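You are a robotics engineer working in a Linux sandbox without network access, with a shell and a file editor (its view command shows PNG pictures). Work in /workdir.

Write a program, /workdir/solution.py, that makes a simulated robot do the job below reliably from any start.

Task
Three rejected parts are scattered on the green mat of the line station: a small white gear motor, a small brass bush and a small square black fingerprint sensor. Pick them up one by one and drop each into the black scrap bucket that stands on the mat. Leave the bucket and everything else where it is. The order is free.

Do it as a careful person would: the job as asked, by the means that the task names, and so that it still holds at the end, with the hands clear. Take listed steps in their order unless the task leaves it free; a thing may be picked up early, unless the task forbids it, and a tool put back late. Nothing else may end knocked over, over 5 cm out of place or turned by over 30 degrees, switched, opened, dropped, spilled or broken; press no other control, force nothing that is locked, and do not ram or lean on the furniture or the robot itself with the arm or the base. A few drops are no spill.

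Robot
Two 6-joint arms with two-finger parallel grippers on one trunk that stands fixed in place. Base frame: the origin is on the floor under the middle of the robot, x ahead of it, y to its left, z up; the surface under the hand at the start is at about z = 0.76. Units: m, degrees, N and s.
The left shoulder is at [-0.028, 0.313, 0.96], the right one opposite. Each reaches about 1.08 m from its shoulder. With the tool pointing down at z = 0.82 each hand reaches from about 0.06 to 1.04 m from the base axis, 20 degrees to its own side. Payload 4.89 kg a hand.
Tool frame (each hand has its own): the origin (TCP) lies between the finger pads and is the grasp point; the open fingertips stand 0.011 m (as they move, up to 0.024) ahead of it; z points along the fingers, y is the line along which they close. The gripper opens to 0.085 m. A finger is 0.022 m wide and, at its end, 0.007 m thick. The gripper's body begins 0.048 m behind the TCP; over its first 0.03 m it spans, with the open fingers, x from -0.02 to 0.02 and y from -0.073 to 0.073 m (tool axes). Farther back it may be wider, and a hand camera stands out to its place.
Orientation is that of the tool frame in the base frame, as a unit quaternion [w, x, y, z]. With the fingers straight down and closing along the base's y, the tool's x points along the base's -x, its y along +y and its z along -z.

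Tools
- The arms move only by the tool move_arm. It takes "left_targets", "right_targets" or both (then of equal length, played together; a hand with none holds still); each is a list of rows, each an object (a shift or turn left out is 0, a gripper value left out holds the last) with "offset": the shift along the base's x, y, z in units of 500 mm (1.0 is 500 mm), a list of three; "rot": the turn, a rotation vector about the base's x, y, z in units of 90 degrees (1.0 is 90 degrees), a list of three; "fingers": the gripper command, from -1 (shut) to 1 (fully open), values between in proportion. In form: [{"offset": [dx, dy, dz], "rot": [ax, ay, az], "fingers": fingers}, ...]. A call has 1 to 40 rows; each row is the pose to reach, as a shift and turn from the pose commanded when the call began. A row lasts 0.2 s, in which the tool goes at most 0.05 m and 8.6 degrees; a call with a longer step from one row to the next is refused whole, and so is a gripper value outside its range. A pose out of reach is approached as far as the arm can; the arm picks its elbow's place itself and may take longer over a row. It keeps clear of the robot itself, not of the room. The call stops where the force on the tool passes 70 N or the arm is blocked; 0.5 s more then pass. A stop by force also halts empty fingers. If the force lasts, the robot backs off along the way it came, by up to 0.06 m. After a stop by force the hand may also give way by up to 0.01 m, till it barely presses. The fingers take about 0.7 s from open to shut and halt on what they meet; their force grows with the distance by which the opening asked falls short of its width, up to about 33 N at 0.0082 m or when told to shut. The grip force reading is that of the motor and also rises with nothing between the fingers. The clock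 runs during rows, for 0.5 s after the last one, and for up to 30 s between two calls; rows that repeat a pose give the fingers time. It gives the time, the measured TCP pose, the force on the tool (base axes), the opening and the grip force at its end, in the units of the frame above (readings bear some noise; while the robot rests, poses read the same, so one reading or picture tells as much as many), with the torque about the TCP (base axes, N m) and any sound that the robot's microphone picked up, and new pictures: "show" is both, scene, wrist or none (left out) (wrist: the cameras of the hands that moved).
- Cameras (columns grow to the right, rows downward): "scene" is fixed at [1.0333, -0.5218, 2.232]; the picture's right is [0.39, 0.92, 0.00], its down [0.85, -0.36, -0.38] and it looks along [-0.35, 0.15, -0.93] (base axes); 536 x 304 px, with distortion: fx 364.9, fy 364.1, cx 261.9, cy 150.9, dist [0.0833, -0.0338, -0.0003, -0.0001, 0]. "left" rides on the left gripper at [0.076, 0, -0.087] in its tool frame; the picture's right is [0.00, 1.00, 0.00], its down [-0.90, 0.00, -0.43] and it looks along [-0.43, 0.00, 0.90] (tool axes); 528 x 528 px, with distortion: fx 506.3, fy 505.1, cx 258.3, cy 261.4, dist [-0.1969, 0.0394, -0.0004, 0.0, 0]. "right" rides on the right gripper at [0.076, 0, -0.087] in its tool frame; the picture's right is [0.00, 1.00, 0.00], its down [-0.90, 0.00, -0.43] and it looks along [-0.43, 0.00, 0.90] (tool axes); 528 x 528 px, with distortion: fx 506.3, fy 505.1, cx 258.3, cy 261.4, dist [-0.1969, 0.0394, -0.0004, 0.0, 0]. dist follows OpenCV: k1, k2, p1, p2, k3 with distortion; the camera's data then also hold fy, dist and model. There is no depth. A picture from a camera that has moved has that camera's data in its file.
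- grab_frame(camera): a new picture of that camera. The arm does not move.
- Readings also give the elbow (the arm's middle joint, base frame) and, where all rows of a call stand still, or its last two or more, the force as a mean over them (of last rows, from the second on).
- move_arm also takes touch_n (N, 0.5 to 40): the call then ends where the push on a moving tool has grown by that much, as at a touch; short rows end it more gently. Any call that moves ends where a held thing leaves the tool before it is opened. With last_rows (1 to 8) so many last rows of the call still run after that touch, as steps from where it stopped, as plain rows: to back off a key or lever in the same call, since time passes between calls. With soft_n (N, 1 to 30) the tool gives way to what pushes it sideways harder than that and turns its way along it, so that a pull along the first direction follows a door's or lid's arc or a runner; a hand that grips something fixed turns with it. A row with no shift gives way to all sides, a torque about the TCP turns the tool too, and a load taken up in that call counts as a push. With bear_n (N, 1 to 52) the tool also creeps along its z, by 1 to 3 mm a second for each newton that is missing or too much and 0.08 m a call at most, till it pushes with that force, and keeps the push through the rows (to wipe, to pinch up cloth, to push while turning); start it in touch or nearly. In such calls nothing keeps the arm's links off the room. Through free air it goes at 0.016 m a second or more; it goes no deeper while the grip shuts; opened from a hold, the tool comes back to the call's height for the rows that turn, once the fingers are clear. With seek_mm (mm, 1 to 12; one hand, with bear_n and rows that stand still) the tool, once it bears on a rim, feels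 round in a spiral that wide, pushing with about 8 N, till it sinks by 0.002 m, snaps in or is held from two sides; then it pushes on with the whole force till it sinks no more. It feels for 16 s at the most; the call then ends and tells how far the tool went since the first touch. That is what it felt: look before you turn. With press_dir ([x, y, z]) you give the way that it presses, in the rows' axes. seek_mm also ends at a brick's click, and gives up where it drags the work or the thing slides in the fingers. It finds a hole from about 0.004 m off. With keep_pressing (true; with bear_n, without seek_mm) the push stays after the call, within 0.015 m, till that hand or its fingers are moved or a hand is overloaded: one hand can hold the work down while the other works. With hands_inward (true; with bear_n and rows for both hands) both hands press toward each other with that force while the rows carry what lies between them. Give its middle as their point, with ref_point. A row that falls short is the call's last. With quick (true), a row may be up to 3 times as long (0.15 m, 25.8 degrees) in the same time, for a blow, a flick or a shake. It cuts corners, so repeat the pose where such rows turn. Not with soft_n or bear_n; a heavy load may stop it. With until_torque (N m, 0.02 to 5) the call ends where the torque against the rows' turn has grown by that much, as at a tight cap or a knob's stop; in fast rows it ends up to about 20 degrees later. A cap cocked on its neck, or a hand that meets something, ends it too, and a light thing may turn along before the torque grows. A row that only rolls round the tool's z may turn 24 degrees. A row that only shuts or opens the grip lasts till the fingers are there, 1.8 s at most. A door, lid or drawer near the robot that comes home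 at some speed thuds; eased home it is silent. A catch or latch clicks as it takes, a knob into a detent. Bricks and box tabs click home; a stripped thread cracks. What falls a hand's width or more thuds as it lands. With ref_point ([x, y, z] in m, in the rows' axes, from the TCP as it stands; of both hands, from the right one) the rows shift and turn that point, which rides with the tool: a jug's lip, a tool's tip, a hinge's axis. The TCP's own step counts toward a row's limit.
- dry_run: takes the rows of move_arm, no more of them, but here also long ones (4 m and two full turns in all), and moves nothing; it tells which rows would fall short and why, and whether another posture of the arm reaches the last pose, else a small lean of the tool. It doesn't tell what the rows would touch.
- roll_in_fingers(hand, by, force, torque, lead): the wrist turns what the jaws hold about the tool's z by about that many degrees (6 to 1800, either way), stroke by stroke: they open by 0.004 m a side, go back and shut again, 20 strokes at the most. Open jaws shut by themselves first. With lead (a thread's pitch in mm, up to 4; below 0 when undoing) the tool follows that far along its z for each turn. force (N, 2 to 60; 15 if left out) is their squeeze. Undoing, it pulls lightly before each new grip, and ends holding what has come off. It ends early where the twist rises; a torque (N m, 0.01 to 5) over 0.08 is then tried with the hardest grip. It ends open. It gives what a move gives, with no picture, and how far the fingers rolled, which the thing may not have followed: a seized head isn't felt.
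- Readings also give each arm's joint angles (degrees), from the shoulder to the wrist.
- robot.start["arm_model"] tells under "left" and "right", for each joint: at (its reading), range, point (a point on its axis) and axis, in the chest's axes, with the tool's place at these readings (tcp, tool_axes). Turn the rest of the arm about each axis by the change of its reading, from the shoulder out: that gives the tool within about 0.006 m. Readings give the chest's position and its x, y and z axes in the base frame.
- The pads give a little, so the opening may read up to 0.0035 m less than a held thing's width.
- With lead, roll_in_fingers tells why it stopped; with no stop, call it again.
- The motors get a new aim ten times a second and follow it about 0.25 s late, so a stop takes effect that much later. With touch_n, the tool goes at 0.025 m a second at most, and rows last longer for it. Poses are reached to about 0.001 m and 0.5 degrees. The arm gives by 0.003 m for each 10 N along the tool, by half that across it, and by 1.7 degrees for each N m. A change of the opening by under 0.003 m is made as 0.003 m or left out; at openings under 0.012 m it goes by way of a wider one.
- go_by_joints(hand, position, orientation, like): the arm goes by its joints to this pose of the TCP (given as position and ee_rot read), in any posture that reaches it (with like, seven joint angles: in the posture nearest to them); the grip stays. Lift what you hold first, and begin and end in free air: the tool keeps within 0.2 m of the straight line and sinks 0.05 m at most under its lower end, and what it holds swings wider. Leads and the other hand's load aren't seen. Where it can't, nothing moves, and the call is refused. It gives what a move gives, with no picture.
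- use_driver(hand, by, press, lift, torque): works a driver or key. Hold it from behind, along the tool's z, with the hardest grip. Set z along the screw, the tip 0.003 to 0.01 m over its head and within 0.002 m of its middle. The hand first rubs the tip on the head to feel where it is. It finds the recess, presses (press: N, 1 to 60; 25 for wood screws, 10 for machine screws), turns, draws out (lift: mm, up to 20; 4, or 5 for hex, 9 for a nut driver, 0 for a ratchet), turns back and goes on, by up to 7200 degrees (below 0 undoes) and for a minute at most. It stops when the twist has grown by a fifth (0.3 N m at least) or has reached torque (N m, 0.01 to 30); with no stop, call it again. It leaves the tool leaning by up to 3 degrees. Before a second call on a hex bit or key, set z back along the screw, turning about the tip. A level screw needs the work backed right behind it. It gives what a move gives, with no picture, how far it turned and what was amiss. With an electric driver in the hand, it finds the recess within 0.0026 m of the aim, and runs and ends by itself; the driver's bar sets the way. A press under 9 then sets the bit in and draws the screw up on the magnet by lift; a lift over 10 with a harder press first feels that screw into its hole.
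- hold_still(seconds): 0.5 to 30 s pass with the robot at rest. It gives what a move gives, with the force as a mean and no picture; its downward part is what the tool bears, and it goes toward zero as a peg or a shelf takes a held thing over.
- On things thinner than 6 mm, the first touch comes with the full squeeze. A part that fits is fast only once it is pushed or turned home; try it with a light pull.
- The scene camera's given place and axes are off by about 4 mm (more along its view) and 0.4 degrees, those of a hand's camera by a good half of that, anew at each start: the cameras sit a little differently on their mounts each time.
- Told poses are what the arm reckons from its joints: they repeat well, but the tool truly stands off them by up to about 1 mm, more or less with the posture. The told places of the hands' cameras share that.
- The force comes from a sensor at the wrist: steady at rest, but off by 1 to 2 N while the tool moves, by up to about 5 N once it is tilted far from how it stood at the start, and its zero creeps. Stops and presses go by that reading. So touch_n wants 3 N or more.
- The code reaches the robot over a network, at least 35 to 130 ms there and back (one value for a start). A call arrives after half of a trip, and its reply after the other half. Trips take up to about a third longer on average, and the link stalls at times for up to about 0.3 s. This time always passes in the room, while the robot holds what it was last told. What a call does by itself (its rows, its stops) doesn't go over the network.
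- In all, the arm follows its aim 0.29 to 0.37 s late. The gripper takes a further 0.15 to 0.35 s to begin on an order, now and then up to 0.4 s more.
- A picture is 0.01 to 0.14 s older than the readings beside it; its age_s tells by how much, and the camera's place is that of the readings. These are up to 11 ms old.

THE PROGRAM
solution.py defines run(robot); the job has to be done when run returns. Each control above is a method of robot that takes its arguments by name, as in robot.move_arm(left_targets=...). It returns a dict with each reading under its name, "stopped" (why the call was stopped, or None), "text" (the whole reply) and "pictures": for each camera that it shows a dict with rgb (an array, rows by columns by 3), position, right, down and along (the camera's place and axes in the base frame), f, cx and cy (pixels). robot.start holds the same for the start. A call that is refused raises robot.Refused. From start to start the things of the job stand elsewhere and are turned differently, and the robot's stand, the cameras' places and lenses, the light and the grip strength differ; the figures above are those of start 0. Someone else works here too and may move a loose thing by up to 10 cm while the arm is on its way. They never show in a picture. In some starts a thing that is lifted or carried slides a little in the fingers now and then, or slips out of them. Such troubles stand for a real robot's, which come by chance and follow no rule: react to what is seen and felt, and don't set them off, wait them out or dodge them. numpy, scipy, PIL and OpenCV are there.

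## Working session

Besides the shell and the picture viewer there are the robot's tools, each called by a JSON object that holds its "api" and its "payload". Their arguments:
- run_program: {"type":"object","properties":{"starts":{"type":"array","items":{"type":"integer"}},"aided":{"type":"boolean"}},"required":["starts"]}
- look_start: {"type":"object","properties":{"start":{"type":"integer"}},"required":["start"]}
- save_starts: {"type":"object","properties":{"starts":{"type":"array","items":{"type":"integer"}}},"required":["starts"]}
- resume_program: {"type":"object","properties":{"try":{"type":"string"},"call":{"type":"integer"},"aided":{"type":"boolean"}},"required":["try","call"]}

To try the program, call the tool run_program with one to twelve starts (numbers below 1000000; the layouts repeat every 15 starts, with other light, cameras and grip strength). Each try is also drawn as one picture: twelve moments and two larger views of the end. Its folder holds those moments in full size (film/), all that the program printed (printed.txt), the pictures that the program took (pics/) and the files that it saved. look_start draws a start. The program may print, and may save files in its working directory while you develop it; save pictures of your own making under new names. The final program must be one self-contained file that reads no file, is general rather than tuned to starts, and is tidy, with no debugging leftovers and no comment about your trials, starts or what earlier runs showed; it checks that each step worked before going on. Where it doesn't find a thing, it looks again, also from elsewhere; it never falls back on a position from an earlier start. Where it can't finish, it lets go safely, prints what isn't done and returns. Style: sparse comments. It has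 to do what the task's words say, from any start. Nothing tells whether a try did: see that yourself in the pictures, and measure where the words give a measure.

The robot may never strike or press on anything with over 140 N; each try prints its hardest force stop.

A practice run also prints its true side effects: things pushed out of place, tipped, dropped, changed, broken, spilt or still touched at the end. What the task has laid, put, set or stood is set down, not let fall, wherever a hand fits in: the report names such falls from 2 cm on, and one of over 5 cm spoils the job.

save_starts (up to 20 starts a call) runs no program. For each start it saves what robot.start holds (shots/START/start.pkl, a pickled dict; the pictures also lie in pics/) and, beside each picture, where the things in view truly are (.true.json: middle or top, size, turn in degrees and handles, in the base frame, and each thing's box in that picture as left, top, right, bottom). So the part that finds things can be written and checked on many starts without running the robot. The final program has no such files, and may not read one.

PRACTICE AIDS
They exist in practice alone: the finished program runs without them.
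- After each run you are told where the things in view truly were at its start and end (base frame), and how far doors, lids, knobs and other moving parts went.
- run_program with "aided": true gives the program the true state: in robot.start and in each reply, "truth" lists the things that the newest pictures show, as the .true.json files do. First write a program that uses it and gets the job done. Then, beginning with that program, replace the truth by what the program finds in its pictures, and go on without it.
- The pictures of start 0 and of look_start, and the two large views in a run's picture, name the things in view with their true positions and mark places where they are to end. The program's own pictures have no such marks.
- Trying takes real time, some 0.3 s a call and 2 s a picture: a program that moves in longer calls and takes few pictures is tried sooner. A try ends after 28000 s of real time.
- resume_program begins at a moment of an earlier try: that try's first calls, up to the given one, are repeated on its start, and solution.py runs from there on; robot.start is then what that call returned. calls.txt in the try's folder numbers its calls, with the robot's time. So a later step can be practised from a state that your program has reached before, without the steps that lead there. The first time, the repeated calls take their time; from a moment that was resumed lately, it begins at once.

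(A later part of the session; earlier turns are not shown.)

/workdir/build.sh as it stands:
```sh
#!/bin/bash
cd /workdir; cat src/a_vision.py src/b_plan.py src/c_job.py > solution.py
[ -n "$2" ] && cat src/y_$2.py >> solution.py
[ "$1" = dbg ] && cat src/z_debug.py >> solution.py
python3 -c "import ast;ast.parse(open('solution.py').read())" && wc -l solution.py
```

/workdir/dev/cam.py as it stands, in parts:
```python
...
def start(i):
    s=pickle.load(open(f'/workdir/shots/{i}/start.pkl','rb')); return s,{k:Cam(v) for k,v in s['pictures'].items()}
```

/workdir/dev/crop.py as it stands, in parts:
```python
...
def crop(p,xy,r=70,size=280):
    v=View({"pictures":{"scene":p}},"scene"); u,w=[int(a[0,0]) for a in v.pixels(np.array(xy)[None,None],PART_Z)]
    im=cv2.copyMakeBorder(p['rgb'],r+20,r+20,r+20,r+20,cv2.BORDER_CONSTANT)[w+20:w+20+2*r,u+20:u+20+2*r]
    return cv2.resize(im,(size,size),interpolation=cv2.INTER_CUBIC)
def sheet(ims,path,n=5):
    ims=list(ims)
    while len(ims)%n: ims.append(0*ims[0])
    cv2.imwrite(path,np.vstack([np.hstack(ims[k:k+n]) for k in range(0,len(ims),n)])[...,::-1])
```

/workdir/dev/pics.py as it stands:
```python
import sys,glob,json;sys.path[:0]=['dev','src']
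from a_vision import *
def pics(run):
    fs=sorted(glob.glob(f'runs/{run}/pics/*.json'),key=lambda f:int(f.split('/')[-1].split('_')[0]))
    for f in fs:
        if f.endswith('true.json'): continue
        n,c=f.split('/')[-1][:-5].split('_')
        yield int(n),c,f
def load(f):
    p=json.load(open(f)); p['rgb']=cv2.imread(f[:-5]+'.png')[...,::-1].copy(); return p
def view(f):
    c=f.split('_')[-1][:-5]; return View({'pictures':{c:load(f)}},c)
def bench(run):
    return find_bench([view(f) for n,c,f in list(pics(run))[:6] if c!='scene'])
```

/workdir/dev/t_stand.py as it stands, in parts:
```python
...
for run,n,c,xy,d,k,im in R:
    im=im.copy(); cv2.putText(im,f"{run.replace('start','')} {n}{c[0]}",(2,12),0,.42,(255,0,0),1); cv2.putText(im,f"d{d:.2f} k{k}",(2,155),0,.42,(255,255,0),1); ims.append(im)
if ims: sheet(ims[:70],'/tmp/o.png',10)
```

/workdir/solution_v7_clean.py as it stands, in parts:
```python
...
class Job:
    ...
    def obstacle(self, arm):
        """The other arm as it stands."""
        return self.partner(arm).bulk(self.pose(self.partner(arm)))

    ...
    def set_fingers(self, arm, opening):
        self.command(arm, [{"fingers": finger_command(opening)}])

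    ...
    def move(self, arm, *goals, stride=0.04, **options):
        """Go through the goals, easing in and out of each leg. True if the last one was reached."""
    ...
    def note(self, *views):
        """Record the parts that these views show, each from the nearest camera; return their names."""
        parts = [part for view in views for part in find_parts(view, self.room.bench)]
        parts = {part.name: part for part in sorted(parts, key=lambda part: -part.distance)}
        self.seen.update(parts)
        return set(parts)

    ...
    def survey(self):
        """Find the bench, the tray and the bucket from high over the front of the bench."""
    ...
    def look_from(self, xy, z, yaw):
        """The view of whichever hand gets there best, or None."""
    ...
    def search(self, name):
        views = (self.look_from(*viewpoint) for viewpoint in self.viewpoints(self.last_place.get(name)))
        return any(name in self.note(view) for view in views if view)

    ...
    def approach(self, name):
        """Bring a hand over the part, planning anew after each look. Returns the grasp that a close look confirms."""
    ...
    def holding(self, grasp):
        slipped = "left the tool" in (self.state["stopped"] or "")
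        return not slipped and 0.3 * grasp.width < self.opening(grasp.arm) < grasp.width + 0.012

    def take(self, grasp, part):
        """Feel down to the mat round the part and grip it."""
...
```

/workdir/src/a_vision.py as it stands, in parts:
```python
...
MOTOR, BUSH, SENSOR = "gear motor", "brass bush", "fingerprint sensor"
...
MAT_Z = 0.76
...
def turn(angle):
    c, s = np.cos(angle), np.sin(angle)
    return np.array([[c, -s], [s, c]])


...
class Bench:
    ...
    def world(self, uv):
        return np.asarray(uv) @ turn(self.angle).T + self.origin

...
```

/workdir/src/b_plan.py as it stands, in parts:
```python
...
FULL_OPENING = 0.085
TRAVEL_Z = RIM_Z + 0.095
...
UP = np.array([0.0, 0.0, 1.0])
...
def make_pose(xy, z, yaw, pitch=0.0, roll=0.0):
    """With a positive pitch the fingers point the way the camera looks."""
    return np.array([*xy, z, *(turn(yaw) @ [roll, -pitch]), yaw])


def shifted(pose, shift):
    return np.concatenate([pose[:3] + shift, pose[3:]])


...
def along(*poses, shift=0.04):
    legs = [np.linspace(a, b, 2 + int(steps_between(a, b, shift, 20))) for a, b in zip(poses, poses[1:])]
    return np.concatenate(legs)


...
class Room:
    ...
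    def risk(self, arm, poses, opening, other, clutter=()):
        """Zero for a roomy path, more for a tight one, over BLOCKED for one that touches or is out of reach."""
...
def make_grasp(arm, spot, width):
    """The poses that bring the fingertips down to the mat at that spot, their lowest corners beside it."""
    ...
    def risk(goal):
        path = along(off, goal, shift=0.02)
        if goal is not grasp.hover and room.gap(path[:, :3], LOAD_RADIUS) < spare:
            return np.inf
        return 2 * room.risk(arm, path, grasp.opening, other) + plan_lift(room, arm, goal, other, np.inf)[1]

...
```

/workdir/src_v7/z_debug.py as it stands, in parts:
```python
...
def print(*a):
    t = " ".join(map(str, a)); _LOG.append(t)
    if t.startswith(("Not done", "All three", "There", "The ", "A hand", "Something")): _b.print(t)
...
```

```bash
cd /workdir && cat src/y_side.py; cat src/z_debug.py; sed -n 236,250p runs/031_start6011/calls.txt; ls runs/031_start6011/pics | grep -E "^2[45][0-9]_.*png"
```

```text
def _side(self):
    self.survey(); room = self.room; arm = self.right
    rng = np.random.default_rng(int(self.robot.start["pictures"]["scene"]["rgb"].sum()))
    spots = []
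    for name in (SENSOR, BUSH):
        if name not in self.seen and not self.search(name): continue
        g = self.approach(name); part = self.seen.pop(name)
        if g is None: continue
        arm = g.arm; other = self.obstacle(arm); best = None
        for k in range(600):
            yaw = arm.heading(part.xy) + rng.uniform(-2.5, 2.5); s = rng.choice([-1, 1])
            a = make_grasp(arm, make_pose(part.xy, MAT_Z, yaw, s * np.radians(42)), 0.021)
            b = make_grasp(arm, make_pose(part.xy, MAT_Z, yaw, -s * np.radians(42)), 0.021)
            up = 0.05 * UP
            r = room.risk(arm, along(g.hover, shifted(g.hover, up), shifted(a.hover, up), a.hover, a.low, a.hover, shifted(a.hover, up), shifted(b.hover, up), b.hover, b.low), 0.05, other)
            if r < 0.3: best = a, b; break
        if best is None: print("The side: no way for", name); continue
        a, b = best
        self.move(arm, shifted(g.hover, up), shifted(a.hover, up))
        if self.take(a, part):
            self.move(arm, shifted(a.hover, up), shifted(b.hover, up), b.hover, shifted(b.low, 0.03 * UP))
            self.move(arm, b.low, stride=0.003, touch_n=3)
            self.set_fingers(arm, 0.05); self.move(arm, b.hover, stride=0.02); spots.append(part.xy)
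    for xy in spots:
        for a in rng.uniform(0, 6.3, 3):
            view = self.look_from(xy - turn(a) @ [rng.uniform(0, 0.2), 0], TRAVEL_Z, a)
            if view: self.note(view)
    self.seen = {}
    self.last_place = dict(zip((SENSOR, BUSH), spots))
    self.survey = lambda: True
    self.todo = [SENSOR, BUSH]
    _work(self)
_work, Job.work = Job.work, _side


import pickle as _pk, time as _time
_run = run
import builtins as _b
_LOG = []
def print(*a):
    t = " ".join(map(str, a)); _LOG.append(t)
    if t.startswith(("Not done", "All three", "There", "The ", "A hand", "Something")): _b.print(t)
class _Spy:
    def __init__(s, r):
        s.r = r; s.start = r.start; s.Refused = r.Refused; s.frames = []; s.truth = {}; s.t = 0; s.state = r.start
        s._see(r.start)
    def _see(s, o):
        for t in o.get("truth") or []:
            old = s.truth.get(t["name"])
            if old and (np.linalg.norm(np.subtract(old["centre"], t["centre"])) > .003):
                print(f"   TRUTH t={s.t} {t['name']} {old['centre']} -> {t['centre']} tilt {t['tilt']}")
            s.truth[t["name"]] = t
        for c, p in (o.get("pictures") or {}).items():
            q = dict(p); q["rgb"] = cv2.imencode(".png", p["rgb"])[1]
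            s.frames.append((s.t, c, q, dict(s.truth), {k: v for k, v in s.state.items() if k.endswith(("position", "rot", "opening"))}))
    def __getattr__(s, n):
        f = getattr(s.r, n)
        def g(**k):
            o = f(**k)
            if "time_s" in o: s.t = o["time_s"]
            if n != "grab_frame":
                s.state = o
                h = "left" if "left_targets" in k else "right"
                extra = {a: b for a, b in o.items() if "sound" in a or "heard" in a}
                print(f" t={s.t} {n} {h} rows={len(k.get(h + '_targets', []))} {o.get(h + '_position')} open={o.get(h + '_opening')} F={o.get(h + '_ft_force')} {extra or ''} {('STOP ' + o['stopped'][:110]) if o.get('stopped') else ''}")
                known = ("left", "right", "time_s", "chest", "stopped in")
                for l in o["text"].split("\n"):
                    if not l.startswith(known): print("   TEXT", l[:200])
            s._see(o)
            return o
        return g
def _trace(cls, name, show=lambda r: r):
    f = getattr(cls, name)
    def g(self, *a, **k):
        r = f(self, *a, **k)
        print(f"{name}({a[0] if a and isinstance(a[0], str) else ''}) -> {show(self, r)}")
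        return r
    setattr(cls, name, g)
def _err(job, name, xy):
    t = job.robot.truth.get(name)
    return f"{np.round(xy, 3)}" + (f" err {np.round((xy - t['centre'][:2]) * 1000)}" if t else "")
_trace(Job, "look", lambda j, r: f"#{len(j.robot.frames) - 3} bucket {_err(j, 'scrap bin', j.room.bucket)}")
_trace(Job, "note", lambda j, r: "; ".join(f"{n} {_err(j, n, j.seen[n].xy)} a{np.degrees(j.seen[n].angle):.0f} c{len(j.seen[n].clutter)}" for n in r))
_trace(Job, "plan", lambda j, g: g and f"{g.arm.side} {np.round(g.low[:3], 3)} yaw {np.degrees(g.low[5]):.0f} lean {np.degrees(turn(-g.low[5]) @ g.low[3:5]).round()} w {g.width}")
_trace(Job, "survey", lambda j, r: r and f"{j.room.bench.origin.round(3)} {np.degrees(j.room.bench.angle):.1f} {_err(j, 'scrap bin', j.room.bucket)}")
_trace(Job, "new_scrap", lambda j, r: f"{r} {len(j.scrap)}")
for _n in ("take", "lift", "carry", "fetch", "search", "put_back"): _trace(Job, _n, lambda j, r: r)
_fb = find_bucket
def find_bucket(*a):
    r = _fb(*a)
    if r is None: print("   bucket not seen")
    return r
def run(robot):
    spy = _Spy(robot)
    try: _run(spy)
    finally:
        _pk.dump(spy.frames, open("frames.pkl", "wb")); open("log.txt", "w").write("\n".join(_LOG))
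        _b.print("fetch failed:", sum(l.startswith("fetch") and l.endswith("False") for l in _LOG), "other stops:", sum("STOP" in l and "as much as" not in l for l in _LOG))
236 306.4 s move_arm
237 307.5 s move_arm
238 311.5 s move_arm
239 311.6 s grab_frame
240 311.6 s grab_frame
241 311.7 s grab_frame
242 315.5 s move_arm
243 317.5 s move_arm
244 317.6 s grab_frame
245 317.6 s grab_frame
246 317.7 s grab_frame
247 321.6 s move_arm
248 324.4 s move_arm
249 324.5 s grab_frame
250 324.6 s grab_frame
240_right.png
241_left.png
242_scene.png
246_right.png
247_left.png
248_scene.png
252_right.png
253_left.png
254_scene.png
258_right.png
259_left.png
```

```bash
cd /workdir && sed -i 's/a{np.degrees(j.seen\[n\].angle):.0f}/a{j.seen[n].angle and round(np.degrees(j.seen[n].angle))}/' src/z_debug.py && cat > src/y_resume.py <<'E'

_survey = Job.survey
def _s(self):
    self.move(self.right, make_pose((0.35, -0.43), 1.3, 0), opening=FULL_OPENING)
    self.move(self.left, make_pose((0.39, -0.03), 1.29, 0), opening=FULL_OPENING)
    self.robot.start["pictures"] = {c: self.robot.grab_frame(camera=c)["pictures"][c] for c in ("left", "right")}
    self.todo = [MOTOR]
    return _survey(self)
Job.survey = _s
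E
cat > src/y_stand.py <<'E'

def _stand(self):
    self.survey(); room = self.room
    rng = np.random.default_rng(int(self.robot.start["pictures"]["scene"]["rgb"].sum()))
    for _ in range(3):
        if MOTOR not in self.seen and not self.search(MOTOR): return
        g = self.approach(MOTOR); part = self.seen.pop(MOTOR)
        if g is None: continue
        arm = g.arm; other = self.obstacle(arm); up = 0.06 * UP
        if not self.take(g, part):
            self.set_fingers(arm, g.opening); self.move(arm, g.hover); continue
        best = None
        for k in range(3000):
            xy = room.bench.world((rng.uniform(0.1, 0.45), rng.uniform(-0.8, -0.08)))
            if any(np.linalg.norm(xy - p.xy) < 0.12 for p in self.seen.values()) or np.linalg.norm(xy - part.xy) > 0.1 + k / 6000: continue
            dyaw = rng.uniform(-2.5, 2.5); yaw = g.low[5] + dyaw
            s = np.sign(np.cos(g.low[5] - part.angle))
            flat = g.low.copy(); flat[:2] = xy; flat[3:5] = turn(dyaw) @ g.low[3:5]; flat[5] = yaw
            a = make_grasp(arm, make_pose(xy, MAT_Z, yaw, s * np.radians(45)), 0.032)
            b = make_grasp(arm, make_pose(xy, MAT_Z, yaw, -s * np.radians(45)), 0.032)
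            r = room.risk(arm, along(g.hover, shifted(flat, 0.1 * UP), flat, shifted(flat, 0.1 * UP), shifted(a.hover, up), a.hover, a.low, shifted(a.low, 0.1 * UP), shifted(b.low, 0.1 * UP), b.low, b.hover), 0.06, other)
            if r < 2.5: best = flat, a, b; break
        if best is None:
            print("The stand: no way"); self.set_fingers(arm, g.opening); self.move(arm, g.hover); break
        flat, a, b = best
        self.move(arm, g.hover, shifted(flat, 0.1 * UP), shifted(flat, 0.02 * UP), stride=0.02)
        if not self.holding(g): continue
        self.move(arm, flat, stride=0.003, touch_n=3); self.set_fingers(arm, 0.06)
        self.move(arm, shifted(flat, 0.1 * UP), shifted(a.hover, up))
        if not self.take(a, part._replace(xy=xy)):
            self.set_fingers(arm, 0.06); self.move(arm, a.hover); continue
        self.move(arm, shifted(a.low, 0.1 * UP), shifted(b.low, 0.1 * UP), shifted(b.low, 0.04 * UP), stride=0.02)
        if not self.holding(g): continue
        self.move(arm, b.low, stride=0.003, touch_n=3)
        self.set_fingers(arm, 0.06); self.move(arm, b.hover, stride=0.02)
        print("The motor was stood up.")
        for t in rng.uniform(0, 6.3, 4):
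            view = self.look_from(xy - turn(t) @ [rng.uniform(0, 0.25), 0], TRAVEL_Z, t)
            if view: self.note(view)
        self.last_place = {MOTOR: xy}
        break
    self.seen = {}
    self.survey = lambda: True
    self.todo = [MOTOR]
    _work(self)
_work, Job.work = Job.work, _stand
E
./build.sh dbg resume
```

```text
1050 solution.py
```

{"api": "resume_program", "payload": {"try": "031_start6011", "call": 243, "aided": true}}

```text
start 6011: the program ran to its end; ended at 394 s after 55 calls; force stops 0; side effects: none; picture: runs/032_start6011/film.png
truly, at the start (base frame, m): gear motor middle [0.546, -0.019, 0.771], turned 157.0 degrees; scrap bin middle [0.725, -0.338, 0.895], turned -82.0 degrees; brass bush middle [0.441, -0.114, 0.768], turned -48.0 degrees; fingerprint sensor middle [0.639, -0.721, 0.766], turned 38.0 degrees
truly, at the end (base frame, m): gear motor middle [0.715, -0.28, 0.78], turned 172.0 degrees; scrap bin middle [0.725, -0.339, 0.895], turned -82.0 degrees; brass bush middle [0.752, -0.398, 0.772], turned -35.0 degrees; fingerprint sensor middle [0.719, -0.419, 0.77], turned 63.0 degrees
All three parts are in the scrap bucket.
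fetch failed: 0 other stops: 0
```

```bash
cd /workdir && cut -c1-170 runs/032_start6011/log.txt | grep -v "move_arm\|^look" ; ./build.sh dbg stand
```

```text
note() -> gear motor [0.562 0.01 ] err [7. 8.] a-168 c0
survey() -> [0.373 0.05 ] 0.0 [ 0.726 -0.337] err [1. 1.]
plan(gear motor) -> right [0.562 0.01  0.772] yaw 102 lean [-0. -8.] w 0.064
note() -> gear motor [0.557 0.003] err [2. 1.] aNone c0
plan(gear motor) -> right [0.557 0.001 0.781] yaw 105 lean [ 0. -8.] w 0.036
note() -> brass bush [0.549 0.034] err [-203.  431.] aNone c197; gear motor [0.557 0.004] err [2. 2.] aNone c0
plan(gear motor) -> right [0.557 0.002 0.781] yaw 105 lean [ 0. -8.] w 0.036
   TRUTH t=365.2 gear motor [0.555, 0.002, 0.792] -> [0.558, 0.002, 0.792] tilt 90
take() -> True
   TRUTH t=368.4 gear motor [0.558, 0.002, 0.792] -> [0.56, -0.011, 0.886] tilt 90
   TRUTH t=371.4 gear motor [0.56, -0.011, 0.886] -> [0.561, -0.011, 1.131] tilt 90
lift() -> True
   TRUTH t=375.2 gear motor [0.561, -0.011, 1.131] -> [0.729, -0.336, 1.131] tilt 96
   TRUTH t=382.2 gear motor [0.729, -0.336, 1.131] -> [0.729, -0.336, 0.986] tilt 95
carry() -> True
   TEXT heard: thud
   TRUTH t=383.6 gear motor [0.729, -0.336, 0.986] -> [0.715, -0.28, 0.78] tilt 90
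new_scrap() -> True 951
fetch(gear motor) -> True
All three parts are in the scrap bucket.
1087 solution.py
```

{"api": "run_program", "payload": {"starts": [169,170,171,172,174,175,177,179], "aided": true}}

```text
start 169: the program ran to its end; ended at 276 s after 211 calls; force stops 0; side effects: none; picture: runs/033_start169/film.png
truly, at the start (base frame, m): gear motor middle [0.436, -0.212, 0.771], turned -151.0 degrees; scrap bin middle [0.642, -0.493, 0.895], turned -176.0 degrees; brass bush middle [0.642, -0.255, 0.768], turned 142.0 degrees; fingerprint sensor middle [0.367, -0.728, 0.766], turned 62.0 degrees
truly, at the end (base frame, m): gear motor middle [0.694, -0.506, 0.796], turned 55.0 degrees; scrap bin middle [0.641, -0.494, 0.895], turned -177.0 degrees; brass bush middle [0.642, -0.255, 0.768], turned 142.0 degrees; fingerprint sensor middle [0.367, -0.728, 0.766], turned 62.0 degrees
The motor was stood up.
All three parts are in the scrap bucket.
fetch failed: 1 other stops: 1

start 170: the program ran to its end; ended at 151 s after 101 calls; force stops 0; side effects: none; picture: runs/033_start170/film.png
truly, at the start (base frame, m): gear motor middle [0.768, -0.216, 0.771], turned -38.0 degrees; scrap bin middle [0.549, -0.38, 0.895], turned 97.0 degrees; brass bush middle [0.429, -0.165, 0.768], turned 116.0 degrees; fingerprint sensor middle [0.434, -0.648, 0.766], turned 88.0 degrees
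truly, at the end (base frame, m): gear motor middle [0.54, -0.328, 0.775], turned 37.0 degrees; scrap bin middle [0.55, -0.38, 0.895], turned 97.0 degrees; brass bush middle [0.429, -0.165, 0.768], turned 116.0 degrees; fingerprint sensor middle [0.434, -0.648, 0.766], turned 88.0 degrees
The stand: no way
All three parts are in the scrap bucket.
fetch failed: 0 other stops: 0

start 171: the program ran to its end; ended at 168 s after 108 calls; force stops 0; side effects: none; picture: runs/033_start171/film.png
truly, at the start (base frame, m): gear motor middle [0.389, -0.1, 0.771], turned 177.0 degrees; scrap bin middle [0.613, -0.403, 0.895], turned 96.0 degrees; brass bush middle [0.384, -0.191, 0.768], turned -15.0 degrees; fingerprint sensor middle [0.353, -0.888, 0.766], turned -126.0 degrees
truly, at the end (base frame, m): gear motor middle [0.578, -0.391, 0.78], turned 146.0 degrees; scrap bin middle [0.613, -0.403, 0.895], turned 96.0 degrees; brass bush middle [0.384, -0.191, 0.768], turned -15.0 degrees; fingerprint sensor middle [0.353, -0.888, 0.766], turned -126.0 degrees
The motor was stood up.
All three parts are in the scrap bucket.
fetch failed: 0 other stops: 0

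start 172: the program ran to its end; ended at 164 s after 106 calls; force stops 0; side effects: none; picture: runs/033_start172/film.png
truly, at the start (base frame, m): gear motor middle [0.427, -0.01, 0.771], turned -24.0 degrees; scrap bin middle [0.627, -0.453, 0.895], turned 106.0 degrees; brass bush middle [0.495, -0.134, 0.768], turned 39.0 degrees; fingerprint sensor middle [0.35, -0.616, 0.766], turned -80.0 degrees
truly, at the end (base frame, m): gear motor middle [0.585, -0.422, 0.775], turned -157.0 degrees; scrap bin middle [0.627, -0.453, 0.895], turned 106.0 degrees; brass bush middle [0.495, -0.134, 0.768], turned 39.0 degrees; fingerprint sensor middle [0.35, -0.616, 0.766], turned -80.0 degrees
The motor was stood up.
All three parts are in the scrap bucket.
fetch failed: 0 other stops: 0

start 174: the program ran to its end; ended at 290 s after 202 calls; force stops 0; side effects: none; picture: runs/033_start174/film.png
truly, at the start (base frame, m): gear motor middle [0.562, -0.279, 0.771], turned -79.0 degrees; scrap bin middle [0.671, -0.476, 0.895], turned 70.0 degrees; brass bush middle [0.591, -0.139, 0.768], turned -126.0 degrees; fingerprint sensor middle [0.405, -0.916, 0.766], turned -120.0 degrees
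truly, at the end (base frame, m): gear motor middle [0.654, -0.469, 0.796], turned 14.0 degrees; scrap bin middle [0.671, -0.476, 0.895], turned 70.0 degrees; brass bush middle [0.591, -0.139, 0.768], turned -126.0 degrees; fingerprint sensor middle [0.405, -0.916, 0.766], turned -120.0 degrees
The gear motor no longer lies where it was seen.
The motor was stood up.
All three parts are in the scrap bucket.
fetch failed: 0 other stops: 1

start 175: the program ran to its end; ended at 246 s after 184 calls; force stops 0; side effects: none; picture: runs/033_start175/film.png
truly, at the start (base frame, m): gear motor middle [0.565, -0.352, 0.771], turned 42.0 degrees; scrap bin middle [0.755, -0.471, 0.895], turned -171.0 degrees; brass bush middle [0.715, -0.304, 0.768], turned -178.0 degrees; fingerprint sensor middle [0.419, -0.725, 0.766], turned -121.0 degrees
truly, at the end (base frame, m): scrap bin middle [0.755, -0.471, 0.895], turned -172.0 degrees; brass bush middle [0.715, -0.304, 0.768], turned -178.0 degrees; fingerprint sensor middle [0.419, -0.725, 0.766], turned -121.0 degrees
The gear motor no longer lies where it was seen.
All three parts are in the scrap bucket.
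fetch failed: 0 other stops: 2

start 177: the program ran to its end; ended at 302 s after 210 calls; force stops 0; side effects: none; picture: runs/033_start177/film.png
truly, at the start (base frame, m): gear motor middle [0.649, -0.16, 0.771], turned -4.0 degrees; scrap bin middle [0.654, -0.483, 0.895], turned -136.0 degrees; brass bush middle [0.414, -0.331, 0.768], turned -98.0 degrees; fingerprint sensor middle [0.441, -0.745, 0.766], turned 130.0 degrees
truly, at the end (base frame, m): gear motor middle [0.708, -0.515, 0.783], turned -58.0 degrees; scrap bin middle [0.654, -0.483, 0.895], turned -136.0 degrees; brass bush middle [0.414, -0.331, 0.768], turned -98.0 degrees; fingerprint sensor middle [0.441, -0.745, 0.766], turned 130.0 degrees
The gear motor no longer lies where it was seen.
The gear motor no longer lies where it was seen.
The motor was stood up.
All three parts are in the scrap bucket.
fetch failed: 0 other stops: 0

start 179: the program ran to its end; ended at 137 s after 102 calls; force stops 0; side effects: none; picture: runs/033_start179/film.png
truly, at the start (base frame, m): gear motor middle [0.405, -0.182, 0.771], turned 9.0 degrees; scrap bin middle [0.541, -0.441, 0.895], turned -91.0 degrees; brass bush middle [0.466, -0.052, 0.768], turned -160.0 degrees; fingerprint sensor middle [0.392, -0.524, 0.766], turned -84.0 degrees
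truly, at the end (base frame, m): gear motor middle [0.538, -0.428, 0.775], turned 12.0 degrees; scrap bin middle [0.541, -0.441, 0.895], turned -91.0 degrees; brass bush middle [0.466, -0.052, 0.768], turned -160.0 degrees; fingerprint sensor middle [0.392, -0.524, 0.766], turned -84.0 degrees
The stand: no way
All three parts are in the scrap bucket.
fetch failed: 0 other stops: 0
```

```bash
cd /workdir && for s in 169 171 172 174 177; do echo "== $s"; awk '/stood up/{f=1} f' runs/033_start$s/log.txt | grep -v "^look" | grep -E "STOP|note|plan|take|fetch|search|tilt|The " | cut -c1-190 | head -32; grep -B8 "stood up" runs/033_start$s/log.txt | grep TRUTH | tail -1; done
```

```text
== 169
The motor was stood up.
note() -> brass bush [ 0.641 -0.255] err [-1.  0.] aNone c0; gear motor [ 0.469 -0.228] err [-13.  -8.] a48 c0
note() -> brass bush [ 0.642 -0.257] err [ 0. -2.] aNone c0; gear motor [ 0.481 -0.222] err [-1. -2.] aNone c0
note() -> brass bush [ 0.642 -0.258] err [ 0. -3.] aNone c0; gear motor [ 0.481 -0.223] err [-1. -3.] aNone c0
note() -> fingerprint sensor [ 0.493 -0.207] err [126. 521.] aNone c41; brass bush [ 0.642 -0.257] err [ 0. -2.] aNone c0; gear motor [ 0.48  -0.223] err [-2. -3.] aNone c0
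note() -> brass bush [ 0.643 -0.255] err [ 1. -0.] aNone c0; gear motor [ 0.48  -0.218] err [-2.  2.] aNone c0
search(gear motor) -> True
plan(gear motor) -> right [ 0.48  -0.218  0.78 ] yaw 15 lean [0. 0.] w 0.036
note() -> brass bush [ 0.641 -0.257] err [-1. -2.] aNone c0; gear motor [ 0.48  -0.221] err [-2. -1.] aNone c0
plan(gear motor) -> right [ 0.48  -0.221  0.78 ] yaw 15 lean [0. 0.] w 0.036
note() -> gear motor [ 0.492 -0.22 ] err [10. -0.] a24 c0
plan(gear motor) -> right [ 0.503 -0.215  0.78 ] yaw 24 lean [0. 0.] w 0.032
note() -> brass bush [ 0.484 -0.229] err [-158.   26.] aNone c70
fetch(gear motor) -> False
note() -> brass bush [ 0.639 -0.256] err [-3. -1.] aNone c0
note() -> brass bush [ 0.639 -0.254] err [-3.  1.] aNone c0
note() -> 
note() -> 
note() -> fingerprint sensor [ 0.365 -0.725] err [-2.  3.] aNone c0
note() -> fingerprint sensor [ 0.365 -0.729] err [-2. -1.] aNone c0
note() -> fingerprint sensor [ 0.51  -0.191] err [143. 537.] aNone c81; gear motor [ 0.481 -0.219] err [-1.  1.] aNone c32
search(gear motor) -> True
plan(gear motor) -> right [ 0.481 -0.219  0.78 ] yaw 60 lean [0. 0.] w 0.036
note() -> brass bush [ 0.641 -0.258] err [-1. -3.] aNone c0; gear motor [ 0.479 -0.225] err [-3. -5.] aNone c0
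plan(gear motor) -> right [ 0.479 -0.225  0.78 ] yaw 60 lean [0. 0.] w 0.036
note() -> gear motor [ 0.486 -0.211] err [4. 9.] a253 c0
plan(gear motor) -> right [ 0.483 -0.222  0.78 ] yaw 73 lean [0. 0.] w 0.032
note() -> gear motor [ 0.486 -0.21 ] err [ 4. 10.] a264 c0
plan(gear motor) -> right [ 0.484 -0.222  0.78 ] yaw 84 lean [0. 0.] w 0.032
 t=245.2 move_arm right rows=16 [0.4844, -0.2223, 0.7804] open=0.0545 F=[0.9, 0.9, 1.3]  STOP stopped in row 14 (right hand): the force on the tool changed by as much as was asked; the comma
   TRUTH t=248.1 gear motor [0.482, -0.22, 0.792] -> [0.485, -0.221, 0.792] tilt 90
take() -> True
   TRUTH t=136.6 gear motor [0.482, -0.221, 0.824] -> [0.482, -0.22, 0.792] tilt 90
== 171
The motor was stood up.
note() -> gear motor [ 0.498 -0.145] err [  7. -15.] a106 c0; brass bush [ 0.385 -0.191] err [1. 0.] aNone c0
note() -> gear motor [ 0.503 -0.124] err [12.  6.] a-170 c0; brass bush [ 0.383 -0.19 ] err [-1.  1.] aNone c0
note() -> gear motor [ 0.49  -0.129] err [-1.  1.] aNone c0; brass bush [ 0.383 -0.191] err [-1.  0.] aNone c0
note() -> 
note() -> gear motor [ 0.491 -0.128] err [0. 2.] aNone c0; brass bush [ 0.385 -0.189] err [1. 2.] aNone c0
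search(gear motor) -> True
plan(gear motor) -> right [ 0.49  -0.129  0.781] yaw 15 lean [ 0. -8.] w 0.036
note() -> gear motor [ 0.488 -0.13 ] err [-3. -0.] aNone c0
plan(gear motor) -> right [ 0.487 -0.131  0.781] yaw 15 lean [ 0. -8.] w 0.036
note() -> gear motor [ 0.49  -0.131] err [-1. -1.] aNone c128; brass bush [ 0.523 -0.122] err [139.  69.] aNone c171
plan(gear motor) -> right [ 0.488 -0.131  0.781] yaw 15 lean [ 0. -8.] w 0.036
 t=138.6 move_arm right rows=16 [0.4884, -0.1314, 0.7802] open=0.058 F=[-0.1, -0.4, 1.5]  STOP stopped in row 15 (right hand): the force on the tool changed by as much as was asked; the comm
take() -> True
   TRUTH t=144.6 gear motor [0.49, -0.131, 0.792] -> [0.506, -0.131, 0.888] tilt 90
   TRUTH t=147.7 gear motor [0.506, -0.131, 0.888] -> [0.506, -0.133, 1.132] tilt 90
   TRUTH t=151.1 gear motor [0.506, -0.133, 1.132] -> [0.614, -0.401, 1.132] tilt 98
   TRUTH t=158.2 gear motor [0.614, -0.401, 1.132] -> [0.615, -0.401, 0.986] tilt 98
   TRUTH t=160.1 gear motor [0.615, -0.401, 0.986] -> [0.578, -0.391, 0.78] tilt 90
fetch(gear motor) -> True
   TRUTH t=75.6 gear motor [0.491, -0.13, 0.82] -> [0.492, -0.13, 0.792] tilt 90
== 172
The motor was stood up.
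note() -> brass bush [ 0.496 -0.136] err [ 1. -2.] aNone c0; gear motor [ 0.476 -0.279] err [-0. -0.] aNone c29
note() -> brass bush [ 0.498 -0.135] err [ 3. -1.] aNone c0; gear motor [ 0.495 -0.274] err [19.  5.] a-163 c0
note() -> brass bush [ 0.498 -0.134] err [ 3. -0.] aNone c0; gear motor [ 0.478 -0.278] err [2. 1.] aNone c0
note() -> brass bush [ 0.496 -0.136] err [ 1. -2.] aNone c0; gear motor [ 0.477 -0.279] err [ 1. -0.] aNone c0
note() -> brass bush [ 0.497 -0.136] err [ 2. -2.] aNone c0; gear motor [ 0.477 -0.279] err [1. 0.] aNone c0
search(gear motor) -> True
plan(gear motor) -> right [ 0.477 -0.279  0.78 ] yaw -0 lean [0. 0.] w 0.036
note() -> brass bush [ 0.498 -0.135] err [ 3. -1.] aNone c0; gear motor [ 0.477 -0.278] err [1. 1.] aNone c0
plan(gear motor) -> right [ 0.477 -0.278  0.78 ] yaw -0 lean [0. 0.] w 0.036
note() -> gear motor [ 0.491 -0.279] err [15.  0.] a-177 c0
plan(gear motor) -> right [ 0.479 -0.28   0.78 ] yaw 3 lean [0. 0.] w 0.032
 t=134.8 move_arm right rows=16 [0.4792, -0.2793, 0.7805] open=0.054 F=[0.4, 0.1, 1.3]  STOP stopped in row 14 (right hand): the force on the tool changed by as much as was asked; the comman
   TRUTH t=137.6 gear motor [0.476, -0.279, 0.792] -> [0.471, -0.28, 0.792] tilt 91
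take() -> True
   TRUTH t=141.2 gear motor [0.471, -0.28, 0.792] -> [0.487, -0.267, 0.886] tilt 91
   TRUTH t=144.4 gear motor [0.487, -0.267, 0.886] -> [0.487, -0.267, 1.131] tilt 90
   TRUTH t=147.4 gear motor [0.487, -0.267, 1.131] -> [0.621, -0.455, 1.13] tilt 90
   TRUTH t=154.6 gear motor [0.621, -0.455, 1.13] -> [0.62, -0.456, 0.986] tilt 91
   TRUTH t=156.4 gear motor [0.62, -0.456, 0.986] -> [0.585, -0.422, 0.775] tilt 0
fetch(gear motor) -> True
   TRUTH t=77.5 gear motor [0.476, -0.279, 0.814] -> [0.476, -0.279, 0.792] tilt 90
== 174
The motor was stood up.
note() -> brass bush [ 0.584 -0.135] err [-7.  4.] aNone c0; gear motor [ 0.472 -0.156] err [-2. -6.] a126 c0
note() -> brass bush [ 0.591 -0.143] err [-0. -4.] aNone c0; gear motor [ 0.475 -0.152] err [ 1. -2.] aNone c0
note() -> brass bush [ 0.594 -0.14 ] err [ 3. -1.] aNone c0; gear motor [ 0.478 -0.149] err [4. 1.] aNone c35; fingerprint sensor [ 0.5  -0.12] err [ 95. 796.] aNone c73
note() -> brass bush [ 0.593 -0.141] err [ 2. -2.] aNone c0; gear motor [ 0.475 -0.152] err [ 1. -2.] aNone c0
note() -> brass bush [ 0.588 -0.143] err [-3. -4.] aNone c0; gear motor [ 0.471 -0.152] err [-3. -2.] aNone c0
search(gear motor) -> True
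plan(gear motor) -> right [ 0.471 -0.152  0.78 ] yaw 15 lean [0. 0.] w 0.036
note() -> brass bush [ 0.593 -0.142] err [ 2. -3.] aNone c0; gear motor [ 0.474 -0.152] err [-0. -2.] aNone c0
plan(gear motor) -> right [ 0.474 -0.152  0.78 ] yaw 15 lean [0. 0.] w 0.036
note() -> brass bush [ 0.593 -0.141] err [ 2. -2.] aNone c0; gear motor [ 0.488 -0.147] err [14.  3.] a-163 c0
plan(gear motor) -> right [ 0.477 -0.151  0.78 ] yaw 17 lean [0. 0.] w 0.032
 t=259.7 move_arm right rows=16 [0.477, -0.1507, 0.7793] open=0.0544 F=[0.9, 0.0, 0.6]  STOP stopped in row 15 (right hand): the force on the tool changed by as much as was asked; the comman
   TRUTH t=263.0 gear motor [0.474, -0.15, 0.792] -> [0.471, -0.152, 0.792] tilt 90
take() -> True
   TRUTH t=266.8 gear motor [0.471, -0.152, 0.792] -> [0.55, -0.151, 0.887] tilt 90
   TRUTH t=269.8 gear motor [0.55, -0.151, 0.887] -> [0.549, -0.152, 1.132] tilt 90
   TRUTH t=273.5 gear motor [0.549, -0.152, 1.132] -> [0.655, -0.468, 1.132] tilt 90
   TRUTH t=280.6 gear motor [0.655, -0.468, 1.132] -> [0.655, -0.468, 0.987] tilt 90
   TRUTH t=282.5 gear motor [0.655, -0.468, 0.987] -> [0.654, -0.469, 0.796] tilt 90
fetch(gear motor) -> True
   TRUTH t=197.3 gear motor [0.473, -0.15, 0.821] -> [0.474, -0.15, 0.792] tilt 89
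== 177
The motor was stood up.
note() -> gear motor [ 0.5   -0.136] err [2. 3.] aNone c0
note() -> brass bush [ 0.417 -0.331] err [ 3. -0.] aNone c0; gear motor [ 0.5   -0.139] err [ 2. -0.] aNone c0
note() -> brass bush [ 0.415 -0.333] err [ 1. -2.] aNone c0; gear motor [ 0.501 -0.138] err [3. 1.] aNone c0
note() -> brass bush [ 0.455 -0.127] err [ 41. 204.] aNone c63
note() -> fingerprint sensor [ 0.494 -0.142] err [ 53. 603.] aNone c11
note() -> brass bush [ 0.416 -0.331] err [2. 0.] aNone c0
note() -> fingerprint sensor [ 0.444 -0.745] err [ 3. -0.] aNone c0
note() -> brass bush [ 0.416 -0.332] err [ 2. -1.] aNone c0; fingerprint sensor [ 0.444 -0.744] err [3. 1.] aNone c0
note() -> brass bush [ 0.41  -0.333] err [-4. -2.] aNone c0; gear motor [ 0.496 -0.139] err [-2.  0.] aNone c0
search(gear motor) -> True
plan(gear motor) -> right [ 0.496 -0.139  0.78 ] yaw 15 lean [0. 0.] w 0.036
note() -> gear motor [ 0.499 -0.138] err [1. 1.] aNone c0
plan(gear motor) -> right [ 0.499 -0.138  0.78 ] yaw 15 lean [0. 0.] w 0.036
note() -> gear motor [ 0.512 -0.133] err [14.  6.] a-162 c0
plan(gear motor) -> right [ 0.501 -0.137  0.78 ] yaw 18 lean [0. 0.] w 0.032
 t=271.7 move_arm right rows=16 [0.5008, -0.1369, 0.7801] open=0.0543 F=[0.1, 0.3, 0.8]  STOP stopped in row 14 (right hand): the force on the tool changed by as much as was asked; the comma
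   TRUTH t=275.1 gear motor [0.498, -0.139, 0.792] -> [0.501, -0.137, 0.792] tilt 90
take() -> True
   TRUTH t=278.4 gear motor [0.501, -0.137, 0.792] -> [0.501, -0.137, 0.887] tilt 90
   TRUTH t=281.5 gear motor [0.501, -0.137, 0.887] -> [0.501, -0.137, 1.132] tilt 90
   TRUTH t=285.5 gear motor [0.501, -0.137, 1.132] -> [0.653, -0.481, 1.125] tilt 90
   TRUTH t=292.5 gear motor [0.653, -0.481, 1.125] -> [0.653, -0.481, 0.98] tilt 90
   TRUTH t=294.1 gear motor [0.653, -0.481, 0.98] -> [0.708, -0.515, 0.783] tilt 142
fetch(gear motor) -> True
   TRUTH t=181.9 gear motor [0.498, -0.139, 0.827] -> [0.498, -0.139, 0.792] tilt 90
```

```bash
cd /workdir && grep -h STOP runs/033_*/log.txt | grep -v "as much as" | cut -c1-230; cat > dev/t_regr.py <<'E'
import sys,os,pickle,importlib.util;sys.path[:0]=['dev','src']
from pics import *
from crop import crop,sheet
from multiprocessing import Pool
spec=importlib.util.spec_from_file_location('old','src_v7/a_vision.py'); old=importlib.util.module_from_spec(spec); spec.loader.exec_module(old)
cv2.setNumThreads(1)
def one(run):
    out=[];cnt=0
    try: b=bench(run)
    except Exception: return 0,[]
    if b is None: return 0,[]
    seen=[]
    for n,c,f in pics(run):
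        if c=='scene': continue
        p=json.load(open(f)); key=np.r_[p['position'],p['right']]
        if p['position'][2]<0.905 or any(np.abs(k-key).max()<.012 for k in seen): continue
        seen.append(key); v=view(f); cnt+=1
        A,B=[{q.name:q for q in sorted(fn(v,b),key=lambda q:-q.distance)} for fn in (old.find_parts,find_parts)]
        for k in set(A)|set(B):
            if k in A and k in B and np.linalg.norm(A[k].xy-B[k].xy)<1e-4: continue
            q=B.get(k) or A[k]
            try: im=crop(v.picture,q.xy,int(min(120,.05*506/q.distance)),160)
            except Exception: im=np.zeros((160,160,3),np.uint8)
            out.append((run,n,c,k[:4]+('+' if k not in A else '-' if k not in B else '~'),q.distance,im))
    return cnt,out
runs=[r for r in sorted(os.listdir('runs')) if r!='031_start6011' and r<'032']
with Pool(2) as pool: R=pool.map(one,runs,1)
print(len(runs),'runs',sum(r[0] for r in R),'views',sum(len(r[1]) for r in R),'differences')
R=sum([r[1] for r in R],[]); ims=[]
for run,n,c,k,d,im in R:
    im=im.copy(); cv2.putText(im,f"{run.replace('start','')} {n}{c[0]}",(2,12),0,.42,(255,0,0),1); cv2.putText(im,f"d{d:.2f} {k}",(2,155),0,.42,(255,255,0),1); ims.append(im)
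sheet(ims[:70] or [np.zeros((160,160,3),np.uint8)],'/tmp/o.png',8)
E
time python3 dev/t_regr.py
```

```text
 t=39.0 move_arm right rows=22 [0.4297, -0.2018, 0.88] open=0.0 F=[-0.3, 0.3, 0.0]  STOP stopped in row 8 (right hand): the held thing left the tool; the commanded pose is now the measured one
 t=121.9 move_arm right rows=27 [0.4967, -0.2425, 0.8685] open=0.0 F=[0.5, 0.0, -1.6]  STOP stopped in row 6 (right hand): the held thing left the tool; the commanded pose is now the measured one
 t=114.7 move_arm right rows=27 [0.5391, -0.3543, 0.8815] open=0.0 F=[-0.2, 0.3, 0.2]  STOP stopped in row 20 (right hand): the held thing left the tool; the commanded pose is now the measured one
 t=183.4 move_arm right rows=27 [0.4642, -0.3839, 0.8807] open=0.0 F=[-0.5, 0.2, -0.3] {'heard': 'thud'} STOP stopped in row 11 (right hand): the held thing left the tool; the commanded pose is now the measured one
146 runs 2974 views 5 differences
real	6m57.908s
user	13m0.896s
sys	0m33.817s
```

View /tmp/o.png

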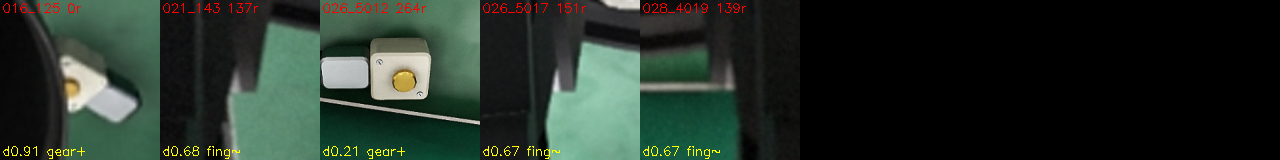

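```bash
cd /workdir && ./build.sh && awk 'length>120' solution.py; grep -n -i -E "truth|debug|open\(|pickle|imwrite" solution.py; cp solution.py solution_v8_clean.py; rm -rf src_v8; cp -r src src_v8; md5sum solution.py; diff solution_v7_clean.py solution.py
```

```text
976 solution.py
db641e6e20f892d4e80b61e18b10dbcd  solution.py
178c178
<     """Name, middle and direction of the part that the blob shows, or None.
---
>     """Name, middle and direction (None if any will do) of the part that the blob shows, or None.
183,185c183,186
<     step = np.linalg.norm(cells[1, 0] - cells[0, 0])
<     along, across = np.ptp(points @ turn(np.arctan2(slope[1], slope[0])), axis=0)
<     if 0.009 < across < 0.030 and 0.009 < along < 0.030 + 0.016 * np.linalg.norm(slope):
---
>     step, slant = np.linalg.norm(cells[1, 0] - cells[0, 0]), np.linalg.norm(slope)
>     sight = turn(np.arctan2(slope[1], slope[0]))
>     along, across = np.ptp(points @ sight, axis=0)
>     if 0.009 < across < 0.030 and 0.009 < along < 0.030 + 0.016 * slant:
189c190
<             return BUSH, points.mean(0) + 0.004 * slope, 0.0
---
>             return BUSH, points.mean(0) + 0.004 * slope, None
192,193c193,195
<             return SENSOR, points.mean(0) + 0.001 * slope, 0.0
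<     elif colours.cream[blob].sum() * step ** 2 > 5e-4:
---
>             return SENSOR, points.mean(0) + 0.001 * slope, None
>         return None
>     if colours.cream[blob].sum() * step ** 2 > 5e-4:
199a202,206
>     # A motor that fell may stand on end, with its gearbox on the side nearest the camera.
>     gearbox = cells[blob & colours.cream & ~colours.brass] @ sight
>     if len(gearbox) * step ** 2 > 3.5e-4 and 0.021 < across < 0.05 and along < 0.06:
>         near = np.min(points @ sight[:, 0])
>         return MOTOR, sight @ [near + 0.015 + 0.011 * slant, np.percentile(gearbox[:, 1], [2, 98]).mean()], None
211a219,227
> def distinct(parts):
>     """One part for each name and place; a motor on end is the least sure reading."""
>     kept = []
>     for part in sorted(parts, key=lambda p: p.name == MOTOR and p.angle is None):
>         if all(part.name != p.name and np.linalg.norm(part.xy - p.xy) > LENGTH[p.name] / 2 + 0.005 for p in kept):
>             kept.append(part)
>     return kept
> 
> 
245c261
<             if found and all(np.linalg.norm(found[1] - p.xy) > LENGTH[p.name] / 2 + 0.005 for p in parts):
---
>             if found:
249c265
<     return parts
---
>     return distinct(parts)
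477,478c493,494
<     if part.name != MOTOR:
<         return [(3.0 * abs(off), yaw, part.xy + turn(yaw) @ [0.007 * off, 0], 0.021)
---
>     if part.angle is None:
>         return [(3.0 * abs(off), yaw, part.xy + turn(yaw) @ [0.007 * off, 0], 0.036 if part.name == MOTOR else 0.021)
```

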